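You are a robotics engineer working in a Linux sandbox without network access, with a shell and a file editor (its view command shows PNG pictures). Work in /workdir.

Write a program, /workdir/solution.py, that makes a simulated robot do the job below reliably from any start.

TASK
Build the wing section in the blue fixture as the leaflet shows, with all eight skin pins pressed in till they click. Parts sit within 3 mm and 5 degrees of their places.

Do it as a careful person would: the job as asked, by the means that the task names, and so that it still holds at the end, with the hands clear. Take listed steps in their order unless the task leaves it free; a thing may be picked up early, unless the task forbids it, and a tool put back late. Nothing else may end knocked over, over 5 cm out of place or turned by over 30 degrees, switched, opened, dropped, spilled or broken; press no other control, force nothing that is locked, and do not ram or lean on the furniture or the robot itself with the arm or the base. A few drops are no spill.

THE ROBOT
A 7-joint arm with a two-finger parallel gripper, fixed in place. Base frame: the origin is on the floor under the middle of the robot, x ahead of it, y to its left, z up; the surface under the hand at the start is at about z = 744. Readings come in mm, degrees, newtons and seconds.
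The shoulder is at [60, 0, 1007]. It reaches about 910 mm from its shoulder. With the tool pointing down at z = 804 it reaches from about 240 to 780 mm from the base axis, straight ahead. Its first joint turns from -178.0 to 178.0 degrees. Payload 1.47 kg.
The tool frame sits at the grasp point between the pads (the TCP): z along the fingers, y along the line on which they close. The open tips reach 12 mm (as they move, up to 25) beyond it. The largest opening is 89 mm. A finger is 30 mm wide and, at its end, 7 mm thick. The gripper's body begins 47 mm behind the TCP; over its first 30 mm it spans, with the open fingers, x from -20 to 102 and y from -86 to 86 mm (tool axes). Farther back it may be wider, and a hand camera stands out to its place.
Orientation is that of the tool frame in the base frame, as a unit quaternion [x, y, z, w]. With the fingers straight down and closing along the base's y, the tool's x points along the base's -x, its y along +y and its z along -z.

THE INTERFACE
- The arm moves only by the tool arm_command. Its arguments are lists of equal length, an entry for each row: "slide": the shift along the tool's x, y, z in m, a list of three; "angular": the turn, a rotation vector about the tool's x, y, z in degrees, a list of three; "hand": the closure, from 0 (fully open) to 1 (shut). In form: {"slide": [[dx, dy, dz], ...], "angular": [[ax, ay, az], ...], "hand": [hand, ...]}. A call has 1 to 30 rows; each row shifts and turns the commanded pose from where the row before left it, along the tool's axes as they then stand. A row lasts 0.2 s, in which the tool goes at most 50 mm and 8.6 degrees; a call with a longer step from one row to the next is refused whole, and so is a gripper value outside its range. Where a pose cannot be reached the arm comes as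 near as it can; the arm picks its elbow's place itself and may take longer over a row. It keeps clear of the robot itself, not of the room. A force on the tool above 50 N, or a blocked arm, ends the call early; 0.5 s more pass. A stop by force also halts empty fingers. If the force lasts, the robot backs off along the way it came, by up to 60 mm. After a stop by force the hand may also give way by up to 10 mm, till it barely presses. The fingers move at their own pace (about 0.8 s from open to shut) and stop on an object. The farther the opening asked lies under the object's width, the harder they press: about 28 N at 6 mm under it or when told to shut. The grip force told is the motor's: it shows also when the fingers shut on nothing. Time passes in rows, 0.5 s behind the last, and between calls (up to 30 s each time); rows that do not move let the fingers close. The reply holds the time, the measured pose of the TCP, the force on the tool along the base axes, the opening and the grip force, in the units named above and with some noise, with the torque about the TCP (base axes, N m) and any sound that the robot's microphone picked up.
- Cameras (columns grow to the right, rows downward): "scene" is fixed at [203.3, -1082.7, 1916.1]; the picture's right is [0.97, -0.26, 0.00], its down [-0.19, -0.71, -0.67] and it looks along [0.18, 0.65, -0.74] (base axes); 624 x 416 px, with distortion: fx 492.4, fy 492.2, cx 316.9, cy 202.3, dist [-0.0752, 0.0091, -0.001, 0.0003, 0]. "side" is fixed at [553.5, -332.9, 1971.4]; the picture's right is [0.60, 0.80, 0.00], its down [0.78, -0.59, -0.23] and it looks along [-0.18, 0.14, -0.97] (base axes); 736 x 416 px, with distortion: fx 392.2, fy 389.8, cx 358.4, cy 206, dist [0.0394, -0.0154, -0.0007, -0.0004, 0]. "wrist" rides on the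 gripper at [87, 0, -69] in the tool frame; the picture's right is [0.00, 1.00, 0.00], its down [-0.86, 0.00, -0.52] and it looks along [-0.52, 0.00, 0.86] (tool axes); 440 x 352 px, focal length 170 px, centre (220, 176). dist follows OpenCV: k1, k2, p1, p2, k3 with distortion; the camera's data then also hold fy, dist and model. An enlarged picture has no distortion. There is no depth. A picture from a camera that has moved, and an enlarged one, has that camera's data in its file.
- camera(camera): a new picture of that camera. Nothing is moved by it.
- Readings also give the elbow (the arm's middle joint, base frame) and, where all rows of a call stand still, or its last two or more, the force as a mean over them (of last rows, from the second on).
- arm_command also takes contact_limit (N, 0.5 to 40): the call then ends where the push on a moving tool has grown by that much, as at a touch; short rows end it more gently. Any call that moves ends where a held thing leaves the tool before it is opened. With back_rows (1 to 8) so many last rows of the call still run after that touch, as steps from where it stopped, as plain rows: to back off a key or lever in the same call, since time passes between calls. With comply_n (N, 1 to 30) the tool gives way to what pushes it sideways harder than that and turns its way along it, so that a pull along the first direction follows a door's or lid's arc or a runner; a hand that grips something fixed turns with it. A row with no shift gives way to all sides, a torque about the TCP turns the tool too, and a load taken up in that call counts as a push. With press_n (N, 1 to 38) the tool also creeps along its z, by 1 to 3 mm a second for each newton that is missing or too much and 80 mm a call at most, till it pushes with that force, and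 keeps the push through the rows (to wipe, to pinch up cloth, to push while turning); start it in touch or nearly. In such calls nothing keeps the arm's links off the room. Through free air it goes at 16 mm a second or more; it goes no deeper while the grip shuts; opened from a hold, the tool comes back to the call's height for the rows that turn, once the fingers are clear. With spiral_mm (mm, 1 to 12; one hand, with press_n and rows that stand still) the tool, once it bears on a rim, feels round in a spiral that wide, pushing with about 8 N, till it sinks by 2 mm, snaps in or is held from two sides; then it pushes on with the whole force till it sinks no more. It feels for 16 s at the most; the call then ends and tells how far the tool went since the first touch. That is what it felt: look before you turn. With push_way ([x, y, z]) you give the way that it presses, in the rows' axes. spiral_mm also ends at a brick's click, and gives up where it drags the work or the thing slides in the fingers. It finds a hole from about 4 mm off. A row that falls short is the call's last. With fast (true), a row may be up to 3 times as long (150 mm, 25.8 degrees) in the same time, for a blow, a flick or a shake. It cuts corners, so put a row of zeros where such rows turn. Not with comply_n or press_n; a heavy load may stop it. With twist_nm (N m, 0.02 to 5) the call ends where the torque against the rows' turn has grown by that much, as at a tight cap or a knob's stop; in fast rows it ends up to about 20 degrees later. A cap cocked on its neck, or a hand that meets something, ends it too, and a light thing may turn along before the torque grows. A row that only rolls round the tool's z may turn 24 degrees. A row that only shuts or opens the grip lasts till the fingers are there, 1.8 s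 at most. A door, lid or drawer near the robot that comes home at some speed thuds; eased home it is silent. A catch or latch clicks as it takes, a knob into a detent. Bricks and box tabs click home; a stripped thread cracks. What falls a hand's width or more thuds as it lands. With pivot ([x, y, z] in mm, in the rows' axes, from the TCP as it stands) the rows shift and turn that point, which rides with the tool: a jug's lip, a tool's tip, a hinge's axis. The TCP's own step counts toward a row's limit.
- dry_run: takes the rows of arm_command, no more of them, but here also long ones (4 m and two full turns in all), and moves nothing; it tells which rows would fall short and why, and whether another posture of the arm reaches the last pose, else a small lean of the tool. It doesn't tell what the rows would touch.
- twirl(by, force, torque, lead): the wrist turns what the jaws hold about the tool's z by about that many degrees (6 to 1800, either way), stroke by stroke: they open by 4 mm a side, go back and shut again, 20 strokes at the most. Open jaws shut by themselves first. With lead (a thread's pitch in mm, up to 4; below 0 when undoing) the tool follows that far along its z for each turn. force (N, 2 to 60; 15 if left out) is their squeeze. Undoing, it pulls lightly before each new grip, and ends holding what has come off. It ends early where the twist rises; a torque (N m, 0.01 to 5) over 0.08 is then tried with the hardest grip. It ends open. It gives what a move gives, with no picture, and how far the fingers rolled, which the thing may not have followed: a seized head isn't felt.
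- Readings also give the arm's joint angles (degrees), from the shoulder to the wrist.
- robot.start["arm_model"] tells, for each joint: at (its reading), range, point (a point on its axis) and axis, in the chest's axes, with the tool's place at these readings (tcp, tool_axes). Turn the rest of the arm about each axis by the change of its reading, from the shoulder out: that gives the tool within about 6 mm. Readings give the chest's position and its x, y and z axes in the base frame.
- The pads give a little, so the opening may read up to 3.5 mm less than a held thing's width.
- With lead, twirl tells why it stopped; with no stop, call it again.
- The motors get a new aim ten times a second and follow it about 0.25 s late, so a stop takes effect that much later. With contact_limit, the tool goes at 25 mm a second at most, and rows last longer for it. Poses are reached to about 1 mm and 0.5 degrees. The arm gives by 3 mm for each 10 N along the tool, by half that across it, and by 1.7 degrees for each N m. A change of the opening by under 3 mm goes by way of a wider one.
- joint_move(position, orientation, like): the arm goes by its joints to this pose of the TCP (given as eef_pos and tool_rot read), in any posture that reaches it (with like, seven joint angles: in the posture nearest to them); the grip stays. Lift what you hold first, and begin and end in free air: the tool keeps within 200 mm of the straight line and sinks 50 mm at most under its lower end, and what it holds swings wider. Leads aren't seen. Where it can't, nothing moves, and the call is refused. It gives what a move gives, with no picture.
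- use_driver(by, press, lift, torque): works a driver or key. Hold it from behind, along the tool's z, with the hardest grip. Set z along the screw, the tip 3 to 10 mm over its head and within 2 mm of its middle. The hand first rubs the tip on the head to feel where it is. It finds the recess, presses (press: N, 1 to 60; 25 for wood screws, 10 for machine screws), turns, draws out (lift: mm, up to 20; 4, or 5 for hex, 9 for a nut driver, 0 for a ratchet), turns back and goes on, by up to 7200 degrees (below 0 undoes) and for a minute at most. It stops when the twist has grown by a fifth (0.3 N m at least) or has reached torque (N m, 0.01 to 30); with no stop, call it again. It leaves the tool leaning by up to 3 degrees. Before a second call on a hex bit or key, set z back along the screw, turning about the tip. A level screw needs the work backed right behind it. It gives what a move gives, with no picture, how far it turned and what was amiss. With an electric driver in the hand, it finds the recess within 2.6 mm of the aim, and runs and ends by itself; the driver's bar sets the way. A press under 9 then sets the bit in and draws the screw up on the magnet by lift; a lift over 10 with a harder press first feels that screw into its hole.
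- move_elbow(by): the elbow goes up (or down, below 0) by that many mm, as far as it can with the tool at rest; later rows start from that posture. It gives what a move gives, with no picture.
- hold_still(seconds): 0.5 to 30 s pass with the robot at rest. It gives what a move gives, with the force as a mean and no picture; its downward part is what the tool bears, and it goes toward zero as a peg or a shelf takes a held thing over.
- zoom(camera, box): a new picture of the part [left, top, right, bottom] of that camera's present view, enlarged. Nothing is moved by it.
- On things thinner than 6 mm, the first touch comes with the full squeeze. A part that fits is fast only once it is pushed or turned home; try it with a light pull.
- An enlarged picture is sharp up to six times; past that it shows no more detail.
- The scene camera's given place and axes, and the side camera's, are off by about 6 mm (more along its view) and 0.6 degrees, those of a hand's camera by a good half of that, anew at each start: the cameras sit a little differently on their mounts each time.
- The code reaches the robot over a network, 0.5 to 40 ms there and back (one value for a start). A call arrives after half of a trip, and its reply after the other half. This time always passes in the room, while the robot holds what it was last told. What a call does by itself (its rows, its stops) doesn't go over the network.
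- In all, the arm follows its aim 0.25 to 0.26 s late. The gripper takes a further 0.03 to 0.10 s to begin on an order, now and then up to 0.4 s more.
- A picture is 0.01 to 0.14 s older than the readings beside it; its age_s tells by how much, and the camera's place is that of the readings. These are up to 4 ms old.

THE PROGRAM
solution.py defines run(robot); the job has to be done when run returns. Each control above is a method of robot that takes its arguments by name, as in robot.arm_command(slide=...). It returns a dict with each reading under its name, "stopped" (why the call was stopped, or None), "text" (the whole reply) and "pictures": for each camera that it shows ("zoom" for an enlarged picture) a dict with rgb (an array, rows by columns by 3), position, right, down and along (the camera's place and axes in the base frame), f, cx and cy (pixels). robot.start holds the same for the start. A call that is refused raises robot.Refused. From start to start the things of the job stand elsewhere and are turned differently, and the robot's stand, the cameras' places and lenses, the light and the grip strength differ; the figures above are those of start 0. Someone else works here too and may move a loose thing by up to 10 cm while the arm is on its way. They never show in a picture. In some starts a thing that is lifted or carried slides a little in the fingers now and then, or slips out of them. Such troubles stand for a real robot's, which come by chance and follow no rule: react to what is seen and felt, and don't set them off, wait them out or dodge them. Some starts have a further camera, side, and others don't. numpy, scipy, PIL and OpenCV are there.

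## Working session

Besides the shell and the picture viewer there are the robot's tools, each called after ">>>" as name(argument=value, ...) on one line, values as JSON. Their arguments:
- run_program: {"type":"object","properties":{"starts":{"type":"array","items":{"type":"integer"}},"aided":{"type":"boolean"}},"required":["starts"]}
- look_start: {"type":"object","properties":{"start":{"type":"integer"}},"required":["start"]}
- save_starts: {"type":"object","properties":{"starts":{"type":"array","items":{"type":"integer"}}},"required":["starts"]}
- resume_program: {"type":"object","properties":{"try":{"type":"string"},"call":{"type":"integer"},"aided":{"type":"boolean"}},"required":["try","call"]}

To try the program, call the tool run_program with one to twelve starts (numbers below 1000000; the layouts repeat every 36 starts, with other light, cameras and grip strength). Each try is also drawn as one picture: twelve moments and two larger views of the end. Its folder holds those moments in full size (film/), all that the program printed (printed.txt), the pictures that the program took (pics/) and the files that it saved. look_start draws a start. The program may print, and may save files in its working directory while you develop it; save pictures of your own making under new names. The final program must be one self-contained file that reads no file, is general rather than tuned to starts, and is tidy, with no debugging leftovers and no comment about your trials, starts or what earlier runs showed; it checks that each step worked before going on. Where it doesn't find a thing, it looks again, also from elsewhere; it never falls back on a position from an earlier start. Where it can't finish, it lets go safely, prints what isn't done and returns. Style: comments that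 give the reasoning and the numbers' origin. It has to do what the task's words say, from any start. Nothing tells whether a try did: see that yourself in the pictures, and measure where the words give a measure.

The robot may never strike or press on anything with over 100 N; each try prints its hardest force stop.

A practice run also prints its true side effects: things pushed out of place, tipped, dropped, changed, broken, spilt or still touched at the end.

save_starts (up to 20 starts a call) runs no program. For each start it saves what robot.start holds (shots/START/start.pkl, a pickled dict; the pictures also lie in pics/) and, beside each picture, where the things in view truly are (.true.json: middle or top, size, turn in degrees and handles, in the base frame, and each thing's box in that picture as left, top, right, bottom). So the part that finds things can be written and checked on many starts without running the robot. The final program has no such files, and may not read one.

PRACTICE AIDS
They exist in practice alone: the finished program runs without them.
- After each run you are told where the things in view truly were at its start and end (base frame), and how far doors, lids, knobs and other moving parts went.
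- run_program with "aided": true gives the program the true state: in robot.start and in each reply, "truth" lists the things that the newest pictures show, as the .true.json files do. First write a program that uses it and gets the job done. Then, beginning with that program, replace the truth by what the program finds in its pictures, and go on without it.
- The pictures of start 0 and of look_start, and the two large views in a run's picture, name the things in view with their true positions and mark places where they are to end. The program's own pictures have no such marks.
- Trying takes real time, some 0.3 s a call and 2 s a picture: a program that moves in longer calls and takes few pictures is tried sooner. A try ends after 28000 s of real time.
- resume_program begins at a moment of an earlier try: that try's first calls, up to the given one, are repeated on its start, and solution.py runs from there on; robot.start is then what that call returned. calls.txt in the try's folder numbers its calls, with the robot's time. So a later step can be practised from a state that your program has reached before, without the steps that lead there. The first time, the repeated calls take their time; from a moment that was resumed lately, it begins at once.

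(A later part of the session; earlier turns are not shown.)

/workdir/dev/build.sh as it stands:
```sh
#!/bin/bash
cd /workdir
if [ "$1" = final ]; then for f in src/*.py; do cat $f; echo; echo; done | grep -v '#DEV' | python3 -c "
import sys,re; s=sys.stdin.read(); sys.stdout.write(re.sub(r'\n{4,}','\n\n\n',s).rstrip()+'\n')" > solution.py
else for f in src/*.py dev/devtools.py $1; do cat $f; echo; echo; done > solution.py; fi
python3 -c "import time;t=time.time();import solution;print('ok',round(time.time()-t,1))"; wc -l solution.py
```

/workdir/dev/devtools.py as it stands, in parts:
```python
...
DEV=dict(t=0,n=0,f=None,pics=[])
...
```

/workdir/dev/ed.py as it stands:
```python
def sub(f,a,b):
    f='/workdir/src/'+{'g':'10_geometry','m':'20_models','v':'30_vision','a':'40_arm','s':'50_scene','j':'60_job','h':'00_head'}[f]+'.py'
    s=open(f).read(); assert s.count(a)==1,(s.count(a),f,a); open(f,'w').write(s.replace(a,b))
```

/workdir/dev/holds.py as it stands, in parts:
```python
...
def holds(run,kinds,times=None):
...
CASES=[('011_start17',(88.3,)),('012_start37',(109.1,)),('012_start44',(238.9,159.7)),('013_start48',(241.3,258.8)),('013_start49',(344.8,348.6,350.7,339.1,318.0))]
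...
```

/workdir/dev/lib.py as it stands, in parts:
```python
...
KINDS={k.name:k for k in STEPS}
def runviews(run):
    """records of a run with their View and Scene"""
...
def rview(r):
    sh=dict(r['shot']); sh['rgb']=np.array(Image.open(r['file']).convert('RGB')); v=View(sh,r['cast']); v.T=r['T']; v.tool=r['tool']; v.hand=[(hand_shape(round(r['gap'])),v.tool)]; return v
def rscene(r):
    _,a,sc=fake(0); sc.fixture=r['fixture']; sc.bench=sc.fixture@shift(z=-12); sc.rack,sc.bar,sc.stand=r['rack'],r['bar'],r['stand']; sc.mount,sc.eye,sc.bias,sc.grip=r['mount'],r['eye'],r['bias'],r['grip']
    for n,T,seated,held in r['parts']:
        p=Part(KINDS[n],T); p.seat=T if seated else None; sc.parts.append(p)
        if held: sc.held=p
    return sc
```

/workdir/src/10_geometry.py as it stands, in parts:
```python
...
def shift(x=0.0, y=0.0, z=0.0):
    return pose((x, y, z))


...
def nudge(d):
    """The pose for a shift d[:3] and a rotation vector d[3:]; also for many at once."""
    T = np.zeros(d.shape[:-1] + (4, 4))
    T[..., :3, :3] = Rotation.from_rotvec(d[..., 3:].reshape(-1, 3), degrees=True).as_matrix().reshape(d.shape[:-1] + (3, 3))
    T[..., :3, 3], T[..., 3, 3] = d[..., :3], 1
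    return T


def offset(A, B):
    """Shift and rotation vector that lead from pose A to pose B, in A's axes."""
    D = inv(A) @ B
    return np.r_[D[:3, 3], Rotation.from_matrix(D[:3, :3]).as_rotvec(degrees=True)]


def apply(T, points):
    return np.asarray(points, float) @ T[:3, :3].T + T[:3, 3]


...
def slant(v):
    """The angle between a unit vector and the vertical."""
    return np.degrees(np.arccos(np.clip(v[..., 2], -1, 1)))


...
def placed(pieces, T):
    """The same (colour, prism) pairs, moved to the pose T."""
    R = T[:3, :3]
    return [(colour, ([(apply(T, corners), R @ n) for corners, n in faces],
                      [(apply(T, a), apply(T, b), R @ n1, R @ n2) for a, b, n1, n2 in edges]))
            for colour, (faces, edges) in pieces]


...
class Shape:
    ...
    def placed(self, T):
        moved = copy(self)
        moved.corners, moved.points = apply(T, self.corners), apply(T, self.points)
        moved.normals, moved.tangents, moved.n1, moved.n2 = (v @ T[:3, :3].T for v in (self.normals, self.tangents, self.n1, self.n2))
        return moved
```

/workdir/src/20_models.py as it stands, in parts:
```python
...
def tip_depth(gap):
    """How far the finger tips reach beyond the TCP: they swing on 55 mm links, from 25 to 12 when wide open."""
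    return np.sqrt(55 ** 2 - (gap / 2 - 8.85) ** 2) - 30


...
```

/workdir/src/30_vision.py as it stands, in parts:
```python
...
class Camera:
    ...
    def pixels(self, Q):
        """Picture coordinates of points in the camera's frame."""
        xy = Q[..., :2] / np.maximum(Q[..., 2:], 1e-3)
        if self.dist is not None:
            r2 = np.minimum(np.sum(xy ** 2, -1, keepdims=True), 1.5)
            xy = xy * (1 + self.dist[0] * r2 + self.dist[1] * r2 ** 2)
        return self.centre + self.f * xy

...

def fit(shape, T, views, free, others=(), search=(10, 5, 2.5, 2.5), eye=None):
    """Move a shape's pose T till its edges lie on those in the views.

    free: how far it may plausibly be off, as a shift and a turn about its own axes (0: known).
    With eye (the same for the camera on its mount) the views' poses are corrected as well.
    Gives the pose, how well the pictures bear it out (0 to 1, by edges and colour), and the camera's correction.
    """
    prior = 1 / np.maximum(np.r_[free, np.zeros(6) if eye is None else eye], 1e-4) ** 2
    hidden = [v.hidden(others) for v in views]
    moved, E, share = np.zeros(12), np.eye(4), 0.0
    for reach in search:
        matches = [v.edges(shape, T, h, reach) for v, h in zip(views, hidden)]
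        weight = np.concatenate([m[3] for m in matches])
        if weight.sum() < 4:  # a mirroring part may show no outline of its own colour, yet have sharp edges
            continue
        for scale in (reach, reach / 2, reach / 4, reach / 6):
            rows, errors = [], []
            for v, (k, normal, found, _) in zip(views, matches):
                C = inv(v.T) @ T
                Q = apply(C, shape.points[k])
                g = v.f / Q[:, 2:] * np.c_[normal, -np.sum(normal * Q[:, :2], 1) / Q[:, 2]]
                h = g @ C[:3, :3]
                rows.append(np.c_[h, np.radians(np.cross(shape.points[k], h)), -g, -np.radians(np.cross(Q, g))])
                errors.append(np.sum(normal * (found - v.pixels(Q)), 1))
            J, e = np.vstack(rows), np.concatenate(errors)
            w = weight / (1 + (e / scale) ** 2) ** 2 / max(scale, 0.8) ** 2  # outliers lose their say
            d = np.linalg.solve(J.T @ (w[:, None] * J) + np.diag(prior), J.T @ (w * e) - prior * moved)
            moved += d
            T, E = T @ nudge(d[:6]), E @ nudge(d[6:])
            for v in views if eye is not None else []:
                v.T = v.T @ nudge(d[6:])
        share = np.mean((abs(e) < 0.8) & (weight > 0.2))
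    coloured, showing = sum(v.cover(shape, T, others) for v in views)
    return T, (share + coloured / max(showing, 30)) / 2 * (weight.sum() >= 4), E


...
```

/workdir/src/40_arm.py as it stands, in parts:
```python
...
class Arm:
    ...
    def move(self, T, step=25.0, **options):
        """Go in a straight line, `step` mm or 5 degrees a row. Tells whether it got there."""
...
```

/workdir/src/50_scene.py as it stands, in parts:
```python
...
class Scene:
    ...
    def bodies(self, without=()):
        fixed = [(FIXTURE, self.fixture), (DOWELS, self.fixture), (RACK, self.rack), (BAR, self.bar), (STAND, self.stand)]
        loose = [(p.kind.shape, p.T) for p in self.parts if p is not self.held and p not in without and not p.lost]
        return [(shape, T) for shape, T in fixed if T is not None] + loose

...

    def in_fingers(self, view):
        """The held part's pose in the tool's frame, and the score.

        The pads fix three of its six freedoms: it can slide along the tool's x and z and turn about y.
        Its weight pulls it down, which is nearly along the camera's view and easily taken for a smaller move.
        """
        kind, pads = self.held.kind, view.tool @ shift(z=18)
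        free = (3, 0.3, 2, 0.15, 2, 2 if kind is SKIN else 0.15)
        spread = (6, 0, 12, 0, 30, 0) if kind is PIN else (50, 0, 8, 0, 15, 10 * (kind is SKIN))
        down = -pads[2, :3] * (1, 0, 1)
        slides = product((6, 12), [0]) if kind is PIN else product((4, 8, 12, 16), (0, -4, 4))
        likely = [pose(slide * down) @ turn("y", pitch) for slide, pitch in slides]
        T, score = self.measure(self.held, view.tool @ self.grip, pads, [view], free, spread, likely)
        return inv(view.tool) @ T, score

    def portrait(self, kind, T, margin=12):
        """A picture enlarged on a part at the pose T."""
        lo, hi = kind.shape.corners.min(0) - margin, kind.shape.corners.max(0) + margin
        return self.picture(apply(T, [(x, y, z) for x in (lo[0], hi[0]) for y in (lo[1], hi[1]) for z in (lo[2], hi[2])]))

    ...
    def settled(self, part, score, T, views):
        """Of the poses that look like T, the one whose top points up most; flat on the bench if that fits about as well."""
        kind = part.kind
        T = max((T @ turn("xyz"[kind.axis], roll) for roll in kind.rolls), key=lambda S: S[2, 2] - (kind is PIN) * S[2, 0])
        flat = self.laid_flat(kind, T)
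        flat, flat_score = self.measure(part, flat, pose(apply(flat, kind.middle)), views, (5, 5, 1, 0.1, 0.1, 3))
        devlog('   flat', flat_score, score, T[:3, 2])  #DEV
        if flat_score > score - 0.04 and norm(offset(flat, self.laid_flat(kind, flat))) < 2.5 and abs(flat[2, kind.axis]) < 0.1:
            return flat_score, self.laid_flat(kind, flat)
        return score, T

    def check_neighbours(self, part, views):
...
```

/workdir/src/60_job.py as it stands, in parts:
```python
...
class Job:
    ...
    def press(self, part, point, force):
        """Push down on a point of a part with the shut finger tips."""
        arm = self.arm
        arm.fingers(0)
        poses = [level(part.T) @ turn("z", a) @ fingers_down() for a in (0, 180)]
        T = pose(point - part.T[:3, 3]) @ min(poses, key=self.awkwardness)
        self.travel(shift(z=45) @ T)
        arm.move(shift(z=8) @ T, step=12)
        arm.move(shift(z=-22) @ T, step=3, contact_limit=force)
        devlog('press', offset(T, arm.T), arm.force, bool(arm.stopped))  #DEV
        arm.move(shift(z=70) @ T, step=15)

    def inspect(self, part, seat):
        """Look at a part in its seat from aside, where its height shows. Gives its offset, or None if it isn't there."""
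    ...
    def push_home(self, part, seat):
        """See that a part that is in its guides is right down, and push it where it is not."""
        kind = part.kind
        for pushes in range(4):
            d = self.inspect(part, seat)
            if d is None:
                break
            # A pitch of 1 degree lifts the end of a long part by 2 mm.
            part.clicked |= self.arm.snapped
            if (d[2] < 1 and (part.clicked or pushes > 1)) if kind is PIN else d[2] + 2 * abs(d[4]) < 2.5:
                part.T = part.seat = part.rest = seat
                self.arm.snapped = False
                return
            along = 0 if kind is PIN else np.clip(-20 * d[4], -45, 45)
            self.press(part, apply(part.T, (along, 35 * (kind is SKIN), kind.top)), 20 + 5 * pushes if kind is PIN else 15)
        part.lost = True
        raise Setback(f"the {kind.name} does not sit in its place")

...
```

```bash
cd /workdir; cat > dev/bias.py <<'EOF'
import glob,sys,numpy as np
np.set_printoptions(suppress=True,precision=1,linewidth=200)
for f in sorted(glob.glob(f'runs/{sys.argv[1]}*/log.txt')):
    L=[l.split() for l in open(f)]; kind=None; E={}; n=0; cal=None
    for i,l in enumerate(L[:-1]):
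        if l[1]=='calib': cal=l[6:13]
        if l[1]=='hover': kind=l[2]; n=0
        if L[i+1][1]!='truth-est': continue
        e=np.array(L[i+1][2:5],float)
        if l[1]=='hover': E.setdefault(kind+'H',[]).append(e)
        if l[1]=='hold': n+=1; E.setdefault(kind+str(n),[]).append(e)
        if l[1]=='seated': E.setdefault(l[2]+'S',[]).append(e)
    m=lambda k,j:np.median([e[j] for e in E.get(k,[[np.nan]*3])],0)
    print(f.split('/')[1][4:].ljust(9),'eye',' '.join(cal[1:4]).ljust(17),'rib xz H,1,2,3',*['%5.1f%5.1f |'%(m('rib'+k,0),m('rib'+k,2)) for k in 'H123'],'S z',*['%4.1f'%m(k+'S',2) for k in ('rib','spar','stringer','skin','pin')],'pin2 z %4.1f'%m('pin2',2))
EOF
python3 dev/bias.py "01[4-7]" 2>/dev/null
```

```text
start108  eye 0.24 1.39 -8.02   rib xz H,1,2,3   1.0 -0.2 |   1.3 -0.9 |   0.4 -0.7 |   0.4 -1.0 | S z -0.4 -0.8  0.2 -0.5  0.7 pin2 z  0.1
start109  eye 0.18 2.33 0.42    rib xz H,1,2,3   1.1 -0.1 |   1.0 -0.3 |   0.9 -0.8 |   1.2 -1.4 | S z -0.3 -1.0 -1.2 -0.4  0.0 pin2 z -0.8
start110  eye -2.25 0.05 1.     rib xz H,1,2,3  -0.1 -0.4 |   0.7 -0.3 |   0.1 -0.3 |   0.7 -0.4 | S z  0.1 -0.2 -0.6  0.5  0.4 pin2 z -0.0
start111  eye -1.21 1.88 -0.45  rib xz H,1,2,3   0.8 -0.6 |   0.6 -0.9 |   1.0 -0.7 |   1.0 -1.0 | S z -0.3 -0.5  nan  nan  nan pin2 z  nan
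start112  eye 1.45 -2.12 -2.69  rib xz H,1,2,3   1.2 -0.0 |   0.1 -0.3 |   0.2 -0.5 |   0.4 -0.5 | S z  0.2  nan  nan  nan  nan pin2 z  nan
start113  eye 3.69 1.53 2.62    rib xz H,1,2,3   1.7  1.4 |   1.2 -0.1 |   1.1 -0.3 |   1.3 -0.9 | S z  0.5  0.3  0.6  0.3  0.4 pin2 z  0.0
start114  eye -0.42 1.02 1.02   rib xz H,1,2,3   0.7 -0.4 |   1.3 -0.4 |   0.1 -1.0 |   2.3 -1.6 | S z  0.1  nan  nan  nan  nan pin2 z  nan
start115  eye -0.88 1.06 -2.73  rib xz H,1,2,3   0.6 -0.6 |   0.4 -0.9 |   0.6 -1.2 |   1.1 -1.1 | S z -0.7 -0.8 -0.1 -0.6 -0.1 pin2 z -0.9
start120  eye -3.37 -4.27 0.16  rib xz H,1,2,3   1.9  0.2 |   1.5 -0.4 |   1.2 -0.1 |   1.0 -0.4 | S z  0.1 -0.2  0.9  0.7 -0.1 pin2 z -0.2
start121  eye 0.73 3.44 -2.82   rib xz H,1,2,3   0.9  0.6 |   1.3  0.6 |   1.2  0.3 |   1.5  0.3 | S z  0.7  0.9  nan  nan  nan pin2 z  nan
start122  eye 2.34 -0.36 2.43   rib xz H,1,2,3   0.9 -0.1 |   0.6 -0.5 |   0.9 -0.4 |   1.0 -0.4 | S z  0.1 -0.7 -0.7 -0.2  0.5 pin2 z -0.0
start123  eye 0.02 1.41 1.28    rib xz H,1,2,3   1.1  0.8 |   0.6 -0.2 |   0.7 -0.1 |   2.0 -0.9 | S z  0.5  0.0  0.2  0.2  1.5 pin2 z  0.9
start144  eye -1.89 -1.27 -3.43 rib xz H,1,2,3   1.0  0.3 |   0.5 -0.4 |   0.4 -0.6 |   1.7 -1.5 | S z -0.1 -0.9  nan  nan  nan pin2 z  nan
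start145  eye -0.17 -0.06 -4.5  rib xz H,1,2,3   1.5 -0.2 |   1.2 -0.7 |   0.6 -1.5 |   1.2 -1.9 | S z -0.6 -1.5  nan  nan  nan pin2 z  nan
start146  eye 1.72 -0.29 -0.66  rib xz H,1,2,3   0.3 -0.2 |   0.3 -0.2 |   0.4 -0.2 |   1.9 -1.1 | S z  0.2 -0.9  nan  nan  nan pin2 z  nan
start147  eye -1.31 -2.84 -3.   rib xz H,1,2,3   1.0  0.7 |   1.4  0.3 |   0.6  0.0 |   1.8 -0.5 | S z  0.5 -0.3  nan  nan  nan pin2 z  nan
start148  eye 2.43 -2.37 8.66   rib xz H,1,2,3   2.0  1.3 |   1.2 -0.0 |   0.9 -0.3 |   2.0 -0.9 | S z  1.4 -0.8  nan  nan  nan pin2 z  nan
start149  eye 1.43 -0.53 -4.34  rib xz H,1,2,3   1.3 -0.6 |   1.7 -1.5 |   0.9 -1.6 |   2.4 -2.2 | S z -1.0 -1.8  nan  nan  nan pin2 z  nan
start150  eye 1.41 -1.4 0.07    rib xz H,1,2,3   0.3 -0.2 |   0.4 -0.2 |   0.7  0.1 |   0.7 -0.7 | S z  0.1 -0.5  nan  nan  nan pin2 z  nan
start151  eye 0.15 -1.72 4.18   rib xz H,1,2,3   0.7 -0.3 |   0.8 -0.6 |   1.1 -0.8 |   1.1 -0.8 | S z -0.2 -1.5  nan  nan  nan pin2 z  nan
start152  eye 0.42 0.15 -0.61   rib xz H,1,2,3   1.0  0.5 |   1.0 -0.1 |   0.6  0.1 |   1.0 -0.2 | S z  0.5 -0.4  nan  nan  nan pin2 z  nan
start153  eye 0.15 -0.33 5.16   rib xz H,1,2,3   0.6 -0.1 |   0.9 -0.5 |   0.7 -0.6 |   0.7 -0.5 | S z -0.1 -0.4  0.1  0.1  0.2 pin2 z -0.2
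start154  eye 0.68 -3.67 7.64   rib xz H,1,2,3   0.4 -0.1 |   1.3 -0.2 |   1.0 -0.1 |   0.9 -0.2 | S z -0.1 -0.5  nan  nan  nan pin2 z  nan
start155  eye 1.84 0.54 -0.04   rib xz H,1,2,3   1.7 -0.0 |   0.2 -0.3 |  -0.3 -1.0 |  -1.4 -1.7 | S z -0.1 -0.2 -1.3 -0.4  0.9 pin2 z  0.5
start156  eye -1.12 -1.05 -1.79 rib xz H,1,2,3   1.1  0.3 |   0.9  0.0 |   0.3 -0.3 |   1.7 -1.0 | S z  0.4 -0.5  nan  nan  nan pin2 z  nan
start157  eye 2.9 4.01 -2.6     rib xz H,1,2,3   1.5  0.2 |   1.0 -0.9 |   1.0 -0.8 |   2.9 -2.0 | S z -0.3 -0.8  nan  nan  nan pin2 z  nan
start158  eye -2.89 -3.66 7.5   rib xz H,1,2,3   1.2  0.8 |   0.6  0.1 |   0.7 -0.3 |   2.0 -0.8 | S z  0.2  nan  nan  nan  nan pin2 z  nan
start159  eye -1.4 6.1 1.62     rib xz H,1,2,3   2.2 -0.1 |   2.5 -1.6 |   2.1 -1.8 |   3.1 -2.2 | S z -1.3 -2.6 -2.1 -0.4 -0.7 pin2 z -1.6
start160  eye -1.63 0.75 -5.35  rib xz H,1,2,3   0.5  0.8 |   0.8  0.4 |   0.7  0.7 |   0.4  0.4 | S z  1.1  0.2  1.1  0.9  1.8 pin2 z  0.6
start161  eye 0.23 0.34 2.33    rib xz H,1,2,3   2.0  0.0 |   0.9 -0.4 |   0.7 -0.8 |   1.8 -1.3 | S z -0.4  nan  nan  nan  nan pin2 z  nan
start162  eye -0.58 0.19 -5.61  rib xz H,1,2,3   0.9  0.3 |   0.0 -0.8 |  -1.0 -1.6 |  -2.0 -2.5 | S z -0.0 -1.0 -0.6 -0.3  1.2 pin2 z  0.6
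start163  eye -0.01 -3.89 9.76  rib xz H,1,2,3   1.2 -0.1 |   0.6 -1.0 |   1.0 -1.3 |   0.8 -1.1 | S z -0.8 -1.9  nan  nan  nan pin2 z  nan
start112  eye 1.31 -2.14 -2.77  rib xz H,1,2,3   1.3  0.9 |  -0.0  0.1 |   0.5 -0.3 |   1.4 -1.0 | S z  0.4 -1.2 -0.7 -0.5  1.6 pin2 z  0.4
start144  eye -2.11 -1.23 -3.16 rib xz H,1,2,3   1.4  0.8 |   1.0 -0.1 |   1.1 -0.0 |   1.7 -0.6 | S z  0.2 -1.0 -0.3 -0.2  1.0 pin2 z  0.5
start146  eye 1.43 -0.31 -0.43  rib xz H,1,2,3   0.8  0.4 |   0.5 -0.1 |   0.6  0.2 |   2.2 -0.8 | S z  0.4 -0.2 -0.0 -0.0  1.0 pin2 z  0.4
start152  eye 0.36 -0.36 -0.46  rib xz H,1,2,3   1.1  1.4 |   1.0  0.3 |   0.3  0.1 |   0.9 -0.2 | S z  0.6 -0.2  1.0  1.0  0.8 pin2 z  0.1
start157  eye 2.96 3.08 -2.45   rib xz H,1,2,3   1.0  0.7 |   0.7  0.1 |   0.2  0.1 |   1.2 -1.1 | S z  0.5 -0.6 -0.1  0.1  1.4 pin2 z  0.7
start158  eye -2.84 -3.62 7.12  rib xz H,1,2,3   1.3  0.2 |   0.6 -0.3 |   0.6 -0.2 |   2.0 -1.4 | S z  0.2 -0.2 -0.2 -0.1  0.9 pin2 z -0.5
start17   eye -1.58 -0.33 2.08  rib xz H,1,2,3   2.3 -0.4 |   1.2 -1.1 |   1.2 -1.0 |   2.3 -2.1 | S z -0.9 -1.3 -1.1 -0.9 -0.3 pin2 z -1.1
start41   eye 4.53 1.09 0.67    rib xz H,1,2,3   1.2 -0.1 |   0.5 -0.7 |  -1.0 -1.8 |  -1.2 -2.4 | S z -0.0  0.1 -0.2  0.4  0.3 pin2 z -0.3
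start48   eye 3.31 3.19 3.11    rib xz H,1,2,3   0.8  0.1 |  -0.2 -0.3 |  -1.8 -1.4 |  -1.1 -1.7 | S z  0.0 -0.7 -1.2 -0.2  1.4 pin2 z  0.5
start49   eye -3.4 0.07 -5.09   rib xz H,1,2,3   1.1  0.9 |   0.4  0.2 |  -0.7 -1.0 |   1.7 -1.2 | S z  0.6 -0.3 -0.2  0.3  1.3 pin2 z  0.4
start55   eye -4.4 2.98 -2.79   rib xz H,1,2,3   1.1  0.4 |   0.7  0.3 |   0.9  0.1 |   0.8  0.2 | S z  0.5  0.1  1.0  0.9  0.8 pin2 z  0.4
start80   eye 0.27 -3.23 -0.21  rib xz H,1,2,3   0.2 -0.4 |   0.1 -0.3 |   0.8 -0.4 |   0.9 -0.2 | S z -0.0  0.0  1.1  0.3  0.0 pin2 z -0.1
```

```bash
cd /workdir; cat dev/holds.py; sed -n 1,9p dev/t5.py; cat dev/slides.py | head -30; grep -n "def rview" -A12 dev/*.py | head -40
```

```text
exec(open('dev/lib.py').read())
CEN={'rib':(11.3,0,25),'spar':(0,0,18),'stringer':(0,0,0),'skin':(0,0,14.5),'pin':(0,0,11.5)}
def holds(run,kinds,times=None):
    L=[l.split() for l in open(f'runs/{run}/log.txt')]; H={}
    for i,l in enumerate(L[:-1]):
        if l[1]=='hold' and L[i+1][1]=='truth-est': H[float(l[0])]=(np.array(l[2:8],float),float(l[8]),np.array(L[i+1][2:5],float),L[i+1][-1])
    for r in runviews(run):
        t=round(r['t'],1); held=[p for p in r['parts'] if p[3]]
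        if t in H and held and held[0][0] in kinds and (times is None or t in times) and norm(H[t][2])<30:
            v=rview(r); sc=rscene(r); d,score,err,tilt=H[t]; pads,before=v.tool@shift(z=18),v.tool@sc.grip
            T=pads@nudge(d)@inv(pads)@before; c=apply(T,CEN[held[0][0]])+T[:3,:3]@err
            yield t,v,sc,pads,before,c,score,err,tilt
CASES=[('011_start17',(88.3,)),('012_start37',(109.1,)),('012_start44',(238.9,159.7)),('013_start48',(241.3,258.8)),('013_start49',(344.8,348.6,350.7,339.1,318.0))]
if __name__=='__main__':
  ims=[]
  for run,times in CASES:
    for t,v,sc,pads,before,c,score,err,tilt in holds(run,('rib',),times):
        part=sc.held; others=sc.bodies([part]); local=inv(pads)@before; shape=RIB.shape.placed(local); out=[]
        for dz in (0,5,10,15):
          for ry in (0,-5,5):
            f,s,_=fit(shape,pads@nudge(np.array([0,0,dz,0,ry,0.])),[v],(3,.3,4,.15,3,.15),others,(8,4,2.5,2.5,2.5)); T=f@local
            out.append((round(float(s),2),(T[:3,:3].T@(c-apply(T,CEN['rib'])))[[0,2]].round(1),round(float(slant(T[:3,2]))),f))
        out.sort(key=lambda o:-o[0]); print(run,t,'f',round(v.f),'old',score,err[[0,2]],tilt,'|',*[' '.join(map(str,o[:3]))+';' for o in out[:5]])
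        if t in (348.6,241.3): ims.append(draw(v,[(shape,out[0][3])],3,others,(150,0,290,352)))
  show(ims,2)
exec(open('dev/lib.py').read())
def rjob(run,k=-1):
    R=runviews(run)
    if isinstance(k,float): k=min(range(len(R)),key=lambda i:abs(R[i]['t']-k))
    sc=rscene(R[k]); job=Job(FakeRobot(0)); sc.arm=job.arm; job.scene=sc; sc.extent=(-202,380,-612,582)
    for p in sc.parts:
        if p.kind is RIB and p.seat is None: p.rest=min([sc.rack@s for s in SLOTS],key=lambda T:norm(offset(T,p.T)))
        if p.kind is PIN and p.seat is None: p.rest=min([sc.bar@s for s in SOCKETS],key=lambda T:norm(offset(T,p.T)))
    return job,sc
import glob,sys,re
for f in sorted(sum((glob.glob(f'runs/{p}*/log.txt') for p in sys.argv[1:]),[])):
    L=[l.split() for l in open(f)]; kind=None; last=None; n=0; drop=-9; ev=[]
    for i,l in enumerate(L):
        if l[1] in('plan','ASIDE','STAND'): kind=l[2]; grip=' '.join(l[l.index('w')+1:l.index('w')+6:2]) if 'w' in l else ''
        if l[1]=='grasped': n+=1; last=None; tg=float(l[0])
        if l[1]=='DROP': drop=float(l[0])
        if l[1]=='SETBACK' and ('slipped' in l or 'left' in l) and float(l[0])-drop>6: ev.append(f'   SLIP {l[0]} #{n} {kind} {grip} +{float(l[0])-tg:.1f}s')
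        if l[1]=='hold' and L[i+1][1]=='truth-est':
            h=[float(x) for x in l[2:9]]; e=[float(x) for x in L[i+1][2:5]]
            if last is not None and (max(abs(a-b) for a,b in zip(e,last))>3.5 or max(abs(h[0]),abs(h[2]))>3.5): ev.append(f'   slide {l[0]} #{n} {kind} {grip} +{float(l[0])-tg:.1f}s meas {h[0]} {h[2]} {h[4]} sc {h[6]} err {e} tilt {L[i+1][-1]}')
            last=e
    print(f.split('/')[1],n,end='\n' if ev else '; '); 
    if ev: print('\n'.join(ev[:8]))
dev/lib.py:100:def rview(r):
dev/lib.py-101-    sh=dict(r['shot']); sh['rgb']=np.array(Image.open(r['file']).convert('RGB')); v=View(sh,r['cast']); v.T=r['T']; v.tool=r['tool']; v.hand=[(hand_shape(round(r['gap'])),v.tool)]; return v
dev/lib.py-102-def rscene(r):
dev/lib.py-103-    _,a,sc=fake(0); sc.fixture=r['fixture']; sc.bench=sc.fixture@shift(z=-12); sc.rack,sc.bar,sc.stand=r['rack'],r['bar'],r['stand']; sc.mount,sc.eye,sc.bias,sc.grip=r['mount'],r['eye'],r['bias'],r['grip']
dev/lib.py-104-    for n,T,seated,held in r['parts']:
dev/lib.py-105-        p=Part(KINDS[n],T); p.seat=T if seated else None; sc.parts.append(p)
dev/lib.py-106-        if held: sc.held=p
dev/lib.py-107-    return sc
```

```bash
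cd /workdir; cat > /tmp/e1.py <<'EOF'
exec(open('dev/ed.py').read())
sub('v','''    prior = 1 / np.maximum(np.r_[free, np.zeros(6) if eye is None else eye], 1e-4) ** 2
    hidden = [v.hidden(others) for v in views]
    moved, E, share = np.zeros(12), np.eye(4), 0.0
''','''    prior = 1 / np.maximum(np.r_[free, np.zeros(6) if eye is None else eye, BLOOM], 1e-4) ** 2
    hidden = [v.hidden(others) for v in views]
    moved, E, share = np.zeros(13), np.eye(4), 0.0
''')
sub('v','''                rows.append(np.c_[h, np.radians(np.cross(shape.points[k], h)), -g, -np.radians(np.cross(Q, g))])
                errors.append(np.sum(normal * (found - v.pixels(Q)), 1))
''','''                rim = np.sum(Q * (shape.n1[k] @ C[:3, :3].T), 1) * np.sum(Q * (shape.n2[k] @ C[:3, :3].T), 1) < 0
                rows.append(np.c_[h, np.radians(np.cross(shape.points[k], h)), -g, -np.radians(np.cross(Q, g)), rim])
                errors.append(np.sum(normal * (found - v.pixels(Q)), 1) - moved[12] * rim)
''')
sub('v','T, E = T @ nudge(d[:6]), E @ nudge(d[6:])','T, E = T @ nudge(d[:6]), E @ nudge(d[6:12])')
sub('v','v.T = v.T @ nudge(d[6:])','v.T = v.T @ nudge(d[6:12])')
sub('v','''def fit(shape''','''BLOOM = 0.3  # pixels by which blur may fatten an outline; on a thin part that would pass for being nearer


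def fit(shape''')
sub('v','''        share = np.mean(''','''        DEV['bloom'] = moved[12]  #DEV
        share = np.mean(''')
EOF
python3 /tmp/e1.py; dev/build.sh; cat > dev/h3.py <<'EOF'
exec(open('dev/lib.py').read())
from multiprocessing import Pool
CEN={'rib':(11.3,0,25),'spar':(0,0,18),'stringer':(0,0,0),'skin':(0,0,14.5),'pin':(0,0,11.5)}
def chains(run,kind):
    L=[l.split() for l in open(f'runs/{run}/log.txt')]; R={round(r['t'],1):r for r in runviews(run)}; ch=None; out=[]
    for i,l in enumerate(L[:-1]):
        if l[1] in('ASIDE','STAND','SETBACK'): ch=None; ok=False
        if l[1]=='plan': ok=l[2]==kind and l[l.index('roll')+1]=='0' and l[l.index('slant')+1]=='0'; ch=None
        if l[1]=='hover' and ok and L[i+1][1]=='truth-est': ch=[]; out.append((np.array(L[i+1][2:5],float),ch))
        if l[1]=='hold' and ch is not None and L[i+1][1]=='truth-est' and len(ch)<3 and float(l[0]) in R:
            r=R[float(l[0])]; v=rview(r); sc=rscene(r); d=np.array(l[2:8],float); err=np.array(L[i+1][2:5],float)
            pads,before=v.tool@shift(z=18),v.tool@sc.grip; T=pads@nudge(d)@inv(pads)@before
            ch.append((v,sc,apply(T,CEN[kind])+T[:3,:3]@err))
    return out
def one(a):
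    run,kind,V=a; res={k:[] for k in range(len(V))}; C=chains(run,kind); bl=[]
    for k,(bloom,free) in enumerate(V):
        globals()['BLOOM']=bloom
        for h,ch in C:
            if len(ch)<2: continue
            g=ch[0][1].grip; E=[]
            for v,sc,c in ch[:2]:
                pads=v.tool@shift(z=18); local=inv(pads)@v.tool@g
                f,s,_=fit(KINDS[kind].shape.placed(local),pads,[v],free,sc.bodies([sc.held]),(8,4,2.5,2.5,2.5)); T=f@local; g=inv(v.tool)@T
                E.append(np.r_[(T[:3,:3].T@(c-apply(T,CEN[kind]))-h)[[0,2]],DEV.get('bloom',0),s])
            res[k].append(E)
    return run,{k:np.median(np.array(e),0) for k,e in res.items() if e}
if __name__=='__main__':
    cv2.setNumThreads(1); kind=sys.argv[2]; V=eval(sys.argv[3])
    runs=[f.split('/')[1] for f in sorted(glob.glob(f'runs/{sys.argv[1]}*/log.txt'))]
    R=[r for r in Pool(2).map(one,[(r,kind,V) for r in runs],1) if r[1]]
    if len(sys.argv)>4:
        for run,d in R: print(run[4:].ljust(9),*['%5.1f%5.1f b%5.2f |'%tuple(d[k][1][:3]) for k in d])
    for k in range(len(V)):
        A=np.array([d[k] for _,d in R]); print(V[k],'mean',A.mean(0).round(2).ravel(),'sd',A.std(0).round(2).ravel())
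EOF
grep -n "solution" dev/lib.py | head -3; export OMP_NUM_THREADS=1 OPENBLAS_NUM_THREADS=1; time python3 dev/h3.py "01[67]" rib "[(b,(3,.3,2,.15,2,.15)) for b in (0,.3,2)]+[(b,(1,.3,1,.15,2,.15)) for b in (0,2)]" v
```

```text
ok 2.8
1901 solution.py
start152   -0.6 -0.5 b 0.00 |  -0.4 -0.3 b 0.16 |  -0.4 -0.3 b 0.21 |  -0.5 -0.3 b 0.00 |  -0.4 -0.1 b 0.22 |
start153   -0.3 -0.5 b 0.00 |  -0.1 -0.3 b 0.10 |  -0.0 -0.3 b 0.12 |  -0.1 -0.4 b 0.00 |   0.0 -0.3 b 0.12 |
start154    0.5 -0.0 b 0.00 |   0.6  0.0 b 0.05 |   0.3  0.1 b 0.09 |   0.5  0.0 b 0.00 |   0.6  0.0 b 0.07 |
start155   -1.9 -1.0 b 0.00 |  -0.5  0.0 b 0.20 |  -0.4  0.1 b 0.31 |  -0.6 -0.2 b 0.00 |   0.1  0.1 b 0.31 |
start156   -0.2 -0.5 b 0.00 |  -0.1  0.2 b 0.19 |  -0.0  0.3 b 0.23 |  -0.2  0.1 b 0.00 |  -0.0  0.3 b 0.24 |
start157   -0.2 -1.0 b 0.00 |  -0.1 -0.8 b 0.23 |  -0.1 -0.7 b 0.30 |  -0.2 -0.9 b 0.00 |   0.1 -0.5 b 0.31 |
start158   -0.6 -1.1 b 0.00 |  -0.6 -1.1 b 0.02 |  -0.6 -1.1 b 0.03 |  -0.6 -1.0 b 0.00 |  -0.6 -1.0 b 0.03 |
start159    0.5 -1.7 b 0.00 |   0.6 -1.4 b 0.23 |   0.6 -1.3 b 0.32 |   0.5 -1.5 b 0.00 |   0.7 -1.1 b 0.37 |
start160    0.2 -0.1 b 0.00 |   0.3  0.0 b 0.09 |   0.4  0.0 b 0.11 |   0.2 -0.1 b 0.00 |   0.4  0.0 b 0.11 |
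start161   -1.2 -0.8 b 0.00 |  -1.0 -0.6 b 0.22 |  -1.0 -0.6 b 0.28 |  -1.1 -0.7 b 0.00 |  -0.7 -0.1 b 0.27 |
start162   -2.0 -1.9 b 0.00 |  -0.8 -0.6 b 0.16 |  -0.4 -0.5 b 0.31 |  -1.0 -0.8 b 0.00 |  -0.3 -0.1 b 0.30 |
start163   -0.4 -1.2 b 0.00 |  -0.3 -1.1 b 0.15 |  -0.3 -1.1 b 0.18 |  -0.3 -1.2 b 0.00 |  -0.3 -1.1 b 0.20 |
start112   -0.8 -1.3 b 0.00 |  -1.1 -0.8 b 0.24 |  -1.4 -0.9 b 0.28 |  -0.7 -0.8 b 0.00 |  -0.1 -0.6 b 0.33 |
start144   -0.8 -0.9 b 0.00 |  -0.6 -0.8 b 0.19 |  -0.6 -0.7 b 0.26 |  -0.7 -0.8 b 0.00 |   0.3 -0.3 b 0.33 |
start146   -0.2 -0.2 b 0.00 |  -0.0 -0.1 b 0.15 |  -0.0 -0.1 b 0.18 |  -0.1 -0.2 b 0.00 |  -0.0 -0.1 b 0.18 |
start152   -0.7 -1.4 b 0.00 |  -0.6 -1.3 b 0.16 |  -0.6 -1.2 b 0.19 |  -0.6 -1.3 b 0.00 |  -0.2 -0.9 b 0.24 |
start157   -1.2 -1.7 b 0.00 |  -0.5 -0.9 b 0.22 |  -0.5 -0.8 b 0.28 |  -0.6 -1.1 b 0.00 |  -0.4 -0.8 b 0.28 |
start158   -0.7 -0.5 b 0.00 |  -0.7 -0.5 b 0.03 |  -0.7 -0.5 b 0.05 |  -0.7 -0.5 b 0.00 |  -0.6 -0.4 b 0.06 |
start17    -1.1 -0.6 b 0.00 |  -1.1 -0.6 b 0.06 |  -1.1 -0.6 b 0.06 |  -1.0 -0.5 b 0.00 |  -1.0 -0.5 b 0.06 |
start41    -2.1 -1.6 b 0.00 |  -0.9 -0.6 b 0.12 |  -0.9 -0.5 b 0.18 |  -0.7 -0.4 b 0.00 |  -0.6 -0.3 b 0.21 |
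start48    -2.4 -1.6 b 0.00 |  -0.6 -0.5 b 0.26 |  -0.4 -0.4 b 0.36 |  -1.0 -0.6 b 0.00 |  -0.4 -0.3 b 0.35 |
start49    -1.8 -1.9 b 0.00 |  -0.6 -1.2 b 0.15 |  -0.5 -1.1 b 0.20 |  -0.7 -1.1 b 0.00 |  -0.4 -0.9 b 0.23 |
start55     0.3 -0.2 b 0.00 |   0.3 -0.2 b 0.03 |   0.2 -0.2 b-0.00 |   0.3 -0.0 b 0.00 |   0.3 -0.1 b 0.03 |
start80     0.7  0.1 b 0.00 |   0.6  0.1 b 0.03 |   0.6  0.1 b 0.04 |   0.6  0.1 b 0.00 |   0.6  0.1 b 0.04 |
(0, (3, 0.3, 2, 0.15, 2, 0.15)) mean [-0.5  -0.62  0.    0.88 -0.7  -0.92  0.    0.89] sd [0.56 0.36 0.   0.03 0.85 0.6  0.   0.03]
(0.3, (3, 0.3, 2, 0.15, 2, 0.15)) mean [-0.37 -0.53  0.04  0.89 -0.34 -0.55  0.14  0.9 ] sd [0.52 0.36 0.09 0.02 0.52 0.45 0.07 0.02]
(2, (3, 0.3, 2, 0.15, 2, 0.15)) mean [-0.34 -0.53  0.05  0.89 -0.32 -0.5   0.19  0.9 ] sd [0.52 0.35 0.14 0.02 0.51 0.45 0.1  0.02]
(0, (1, 0.3, 1, 0.15, 2, 0.15)) mean [-0.11 -0.4   0.    0.89 -0.38 -0.6   0.    0.89] sd [0.48 0.27 0.   0.03 0.5  0.45 0.   0.03]
(2, (1, 0.3, 1, 0.15, 2, 0.15)) mean [ 0.   -0.28  0.08  0.89 -0.13 -0.37  0.2   0.9 ] sd [0.44 0.24 0.13 0.02 0.44 0.41 0.11 0.02]
real	0m55.080s
user	1m36.348s
sys	0m2.830s
```

```bash
cd /workdir; cat > dev/h4.py <<'EOF'
exec(open('dev/lib.py').read())
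from multiprocessing import Pool
CEN={'rib':(11.3,0,25),'spar':(0,0,18),'stringer':(0,0,0),'skin':(0,0,14.5),'pin':(0,0,11.5)}
def one(run):
    L=[l.split() for l in open(f'runs/{run}/log.txt')]; R={round(r['t'],1):r for r in runviews(run)}; out={}; cnt={}
    for i,l in enumerate(L[:-1]):
        if l[1]=='seated' and float(l[0]) in R and abs(float(l[5]))<3 and float(l[9])>.6:
            kind=KINDS[l[2]]; cnt[l[2]]=cnt.get(l[2],0)+1
            if cnt[l[2]]>2: continue
            r=R[float(l[0])]; v=rview(r); sc=rscene(r)
            part,seat=min(((p,sc.fixture@s@t) for p in sc.parts if p.kind is kind and p.seat is None for s in kind.seats for t in kind.turns),key=lambda a:norm(offset(a[0].T,a[1])))
            free = (0.7, 0.7, 4, 2, 2, 0) if kind is PIN else (2, 0.5, 5, 1, 3, 0.3); e=[]
            for b in (0,.5):
                globals()['BLOOM']=b; T,s,_=fit(kind.shape,seat,[v],free,sc.bodies([part]),(8,4,2.5,2.5,2.5)); d=offset(seat,T); e+=[d[2],d[4],s]
            out.setdefault(l[2],[]).append(e)
    return out
if __name__=='__main__':
    cv2.setNumThreads(1); R=Pool(2).map(one,[f.split('/')[1] for f in sorted(glob.glob(f'runs/{sys.argv[1]}*/log.txt'))],1)
    for k in CEN:
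        A=np.array(sum((r.get(k,[]) for r in R),[])); print(k,len(A),'mean',A.mean(0).round(2),'sd',A.std(0).round(2),'max',A.max(0).round(1),'min',A.min(0).round(1))
EOF
sed -i 's/^BLOOM = 0.3/BLOOM = 0.5/' src/30_vision.py; dev/build.sh; export OMP_NUM_THREADS=1 OPENBLAS_NUM_THREADS=1; python3 dev/h4.py "01[467]"; for k in pin spar stringer; do python3 dev/h3.py "01[47]" $k "[(b,(3,.3,2,.15,2,.15)) for b in (0,.5)]+[(.5,(1.5,.3,1.5,.15,2,.15))]"; done
```

```text
ok 1.8
1901 solution.py
rib 72 mean [0.13 0.03 0.9  0.1  0.04 0.9 ] sd [0.31 0.12 0.02 0.34 0.12 0.02] max [0.9 0.4 0.9 0.7 0.5 0.9] min [-1.4 -0.3  0.8 -1.6 -0.2  0.8]
spar 57 mean [ 0.72 -0.03  0.95  0.17 -0.02  0.95] sd [0.58 0.17 0.03 0.57 0.16 0.02] max [2.  0.3 1.  1.4 0.3 1. ] min [-0.6 -0.6  0.9 -2.  -0.6  0.9]
stringer 50 mean [ 0.42 -0.04  0.9   0.33 -0.02  0.9 ] sd [0.91 0.35 0.04 0.81 0.34 0.04] max [2.4 0.7 0.9 1.8 0.6 0.9] min [-1.7 -0.8  0.7 -1.3 -0.8  0.7]
skin 28 mean [0.75 0.04 0.97 1.11 0.08 0.97] sd [0.5  0.12 0.01 0.56 0.14 0.01] max [2.1 0.2 1.  2.5 0.3 1. ] min [-0.2 -0.2  0.9  0.1 -0.2  0.9]
pin 49 mean [ 0.02  0.44  0.81 -0.03  0.42  0.81] sd [0.67 0.85 0.02 0.73 0.85 0.03] max [2.9 1.6 0.9 3.2 1.6 0.9] min [-1.4 -1.7  0.8 -1.3 -1.8  0.7]
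(0, (3, 0.3, 2, 0.15, 2, 0.15)) mean [-0.08  0.92 -0.    0.6   1.59 -4.73  0.    0.57] sd [ 0.31  0.49  0.    0.03  5.96 24.15  0.    0.02]
(0.5, (3, 0.3, 2, 0.15, 2, 0.15)) mean [-0.21  0.77 -0.08  0.6   1.57 -4.75 -0.    0.57] sd [ 0.26  0.4   0.09  0.03  5.96 24.15  0.05  0.02]
(0.5, (1.5, 0.3, 1.5, 0.15, 2, 0.15)) mean [-0.14  0.84 -0.06  0.6   1.48 -4.84 -0.02  0.57] sd [ 0.27  0.37  0.1   0.03  5.99 24.14  0.06  0.02]
(0, (3, 0.3, 2, 0.15, 2, 0.15)) mean [-0.01 -0.1   0.    0.99 -0.12 -0.24  0.    0.95] sd [0.26 0.15 0.   0.01 0.29 0.57 0.   0.04]
(0.5, (3, 0.3, 2, 0.15, 2, 0.15)) mean [-0.01 -0.06  0.06  0.99 -0.06 -0.2   0.05  0.95] sd [0.25 0.17 0.06 0.01 0.4  0.43 0.11 0.03]
(0.5, (1.5, 0.3, 1.5, 0.15, 2, 0.15)) mean [-0.01 -0.06  0.06  0.99 -0.09 -0.12  0.07  0.95] sd [0.25 0.17 0.06 0.01 0.34 0.34 0.1  0.03]
(0, (3, 0.3, 2, 0.15, 2, 0.15)) mean [-0.05  0.86 -0.    0.9  -0.04  0.69 -0.    0.94] sd [0.59 0.39 0.   0.04 0.62 0.76 0.   0.03]
(0.5, (3, 0.3, 2, 0.15, 2, 0.15)) mean [-0.04  0.38 -0.09  0.9  -0.03  0.37 -0.03  0.94] sd [0.59 0.37 0.06 0.04 0.66 0.64 0.07 0.04]
(0.5, (1.5, 0.3, 1.5, 0.15, 2, 0.15)) mean [-0.04  0.22 -0.11  0.9  -0.03  0.22 -0.05  0.94] sd [0.55 0.34 0.06 0.04 0.61 0.64 0.07 0.03]
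```

```bash
cd /workdir; cat > /tmp/e1.py <<'EOF'
exec(open('dev/ed.py').read())
sub('j','''        """Push down on a point of a part with the shut finger tips."""''','''        """Push down on a point of a part with the shut finger tips. Tells at which height they came to rest."""''')
sub('j','''        arm.move(shift(z=70) @ T, step=15)
''','''        height = apply(arm.T, (0, 0, tip_depth(0)))[2]
        arm.move(shift(z=70) @ T, step=15)
        return height
''')
sub('j','''        kind = part.kind
        for pushes in range(4):
            d = self.inspect(part, seat)
            if d is None:
                break
            # A pitch of 1 degree lifts the end of a long part by 2 mm.
            part.clicked |= self.arm.snapped
            if (d[2] < 1 and (part.clicked or pushes > 1)) if kind is PIN else d[2] + 2 * abs(d[4]) < 2.5:
''','''        kind, felt = part.kind, np.inf
        for pushes in range(4):
            d = self.inspect(part, seat)
            if d is None:
                break
            part.clicked |= self.arm.snapped
            height = min(d[2], abs(felt) - 0.5)  # by sight or by touch; either is good to about 1 mm
            # A pin that hasn't clicked stands 3 mm high. A pitch of 1 degree lifts the end of a long part by 2 mm.
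            if (height < 1 and (part.clicked or pushes > 1)) if kind is PIN else height + 2 * abs(d[4]) < 2.5:
''')
sub('j','''            self.press(part, apply(part.T, (along, 35 * (kind is SKIN), kind.top)), 20 + 5 * pushes if kind is PIN else 15)
''','''            point = apply(part.T, (along, 35 * (kind is SKIN), kind.top))
            felt = self.press(part, point, 20 + 5 * pushes if kind is PIN else 15) - seat[2, 3] - kind.top
''')
EOF
python3 /tmp/e1.py; python3 dev/slides.py 017 | cut -c1-120 | grep -v SLIP | head -40
cat > dev/h5.py <<'EOF'
exec(open('dev/holds.py').read().split("if __name__")[0])
import re
src=open('src/50_scene.py').read(); body=src[src.index('    def in_fingers'):src.index('    def portrait')]
import textwrap
F={}
for name,fr in (('3/2','(3, 0.3, 2,'),('1.5','(1.5, 0.3, 1.5,')):
    exec(textwrap.dedent(re.sub(r'free = \([\d.]+, 0.3, [\d.]+,','free = '+fr,body))); F[name]=in_fingers
DEV['echo']=False; DEV['f']=open('/dev/null','w')
for run,times in CASES+eval(sys.argv[1]):
    for t,v,sc,pads,before,c,score,err,tilt in holds(run,list(CEN),times):
        out=[]
        for name,f in F.items():
            g,s=f(sc,v); T=v.tool@g; out.append('%s: %s tilt %d %.2f'%(name,(T[:3,:3].T@(c-apply(T,CEN[sc.held.kind.name])))[[0,2]].round(1),slant(T[:3,2]),s))
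        print(run[4:],t,sc.held.kind.name,'before',(before[:3,:3].T@(c-apply(before,CEN[sc.held.kind.name])))[[0,2]].round(1),'true tilt',tilt,'|',*out)
EOF
```

```text
017_start112 21
   slide 848.1 #20 pin 12 0 10 +11.1s meas -0.8 0.82 0.56 sc 0.58 err [33.87, 33.35, -63.42] tilt 1
   slide 877.2 #21 pin 12 0 10 +8.5s meas 0.33 -0.46 0.49 sc 0.59 err [33.87, 34.03, -64.7] tilt 1
017_start144 20
   slide 745.4 #19 pin 12 0 10 +9.0s meas -0.6 0.67 0.27 sc 0.6 err [0.78, 47.8, -63.67] tilt 0
   slide 777.9 #20 pin 12 0 10 +9.3s meas -0.08 1.11 0.23 sc 0.62 err [0.59, 47.15, -63.95] tilt 1
017_start146 18
   slide 490.4 #14 pin 12 0 0 +9.8s meas 0.47 -0.45 -0.18 sc 0.57 err [34.49, 33.08, -65.53] tilt 0
   slide 560.2 #16 pin 12 0 0 +9.6s meas 0.13 -0.09 -0.06 sc 0.56 err [68.41, 67.85, -65.24] tilt 0
017_start152 21
   slide 439.4 #12 pin 12 0 0 +7.1s meas -0.4 0.48 -0.32 sc 0.7 err [90.67, 164.5, 202.58] tilt 0
   slide 522.5 #13 pin 12 0 50 +9.5s meas -0.31 0.26 -0.05 sc 0.64 err [5.47, 529.07, -110.66] tilt 0
   slide 559.0 #14 pin 12 0 0 +10.1s meas -0.19 0.3 0.35 sc 0.59 err [-370.92, -376.49, -111.53] tilt 0
017_start157 21
   slide 188.9 #4 rib 6 0 0 +5.0s meas 0.63 0.73 1.18 sc 0.85 err [-0.41, 0.27, -4.24] tilt 4
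   slide 811.5 #20 pin 12 0 0 +9.4s meas 0.01 0.18 0.59 sc 0.58 err [32.72, 33.13, -64.14] tilt 0
   slide 845.2 #21 pin 12 0 0 +10.0s meas -0.05 -0.33 -0.69 sc 0.53 err [34.95, 33.09, -64.73] tilt 1
017_start158 18
   slide 346.2 #10 skin 22 0 0 +7.6s meas -0.05 5.47 -0.07 sc 0.92 err [0.21, 0.48, -0.48] tilt 0
   slide 595.3 #17 pin 12 0 20 +11.9s meas -0.31 0.24 0.08 sc 0.57 err [34.11, 34.03, -65.2] tilt 0
   slide 629.4 #18 pin 12 0 20 +10.0s meas 0.01 0.07 0.25 sc 0.62 err [34.23, 33.45, -64.9] tilt 0
017_start17 18
   slide 594.1 #17 pin 12 0 20 +9.9s meas -0.99 0.94 0.5 sc 0.58 err [34.11, 32.97, -65.06] tilt 1
   slide 601.9 #17 pin 12 0 20 +17.7s meas -0.63 1.0 -0.24 sc 0.48 err [33.58, 33.61, -0.47] tilt 0
   slide 641.6 #18 pin 12 0 30 +10.8s meas 0.02 -0.04 -0.1 sc 0.6 err [33.58, 33.2, -66.49] tilt 1
017_start41 20
   slide 100.3 #2 rib 6 0 0 +6.1s meas 0.31 -0.3 -0.04 sc 0.8 err [-0.02, 0.88, -5.49] tilt 3
   slide 108.8 #2 rib 6 0 0 +14.6s meas 1.35 5.24 -0.47 sc 0.88 err [0.52, 0.07, -1.11] tilt 0
   slide 763.5 #19 pin 12 0 10 +9.4s meas -0.21 0.25 0.12 sc 0.61 err [34.07, 32.88, -65.35] tilt 0
   slide 795.7 #20 pin 12 0 10 +10.1s meas 0.19 0.85 -0.16 sc 0.55 err [34.21, 33.18, -66.05] tilt 0
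017_start48 20
   slide 449.8 #12 pin 12 0 0 +7.7s meas -0.12 0.56 -0.4 sc 0.69 err [92.13, -33.62, 237.46] tilt 0
   slide 529.8 #13 pin 12 0 60 +9.8s meas 0.52 -0.2 -1.0 sc 0.66 err [4.59, 529.1, -111.64] tilt 0
   slide 773.7 #20 pin 12 0 10 +9.3s meas -0.59 0.72 0.68 sc 0.56 err [33.5, 33.96, -63.71] tilt 0
017_start49 23
   slide 899.2 #22 pin 12 0 0 +8.5s meas -0.74 0.74 0.58 sc 0.58 err [35.19, 33.41, -62.48] tilt 1
   slide 930.9 #23 pin 12 0 0 +9.0s meas 0.07 -0.06 -0.09 sc 0.56 err [34.91, 33.79, -64.82] tilt 1
017_start55 20
   slide 70.2 #1 rib 6 0 0 +5.6s meas 0.62 18.07 2.53 sc 0.91 err [0.56, 0.26, 0.11] tilt 3
   slide 540.7 #15 pin 12 0 0 +9.4s meas 0.09 -0.05 0.19 sc 0.62 err [34.71, 33.23, -64.63] tilt 0
```

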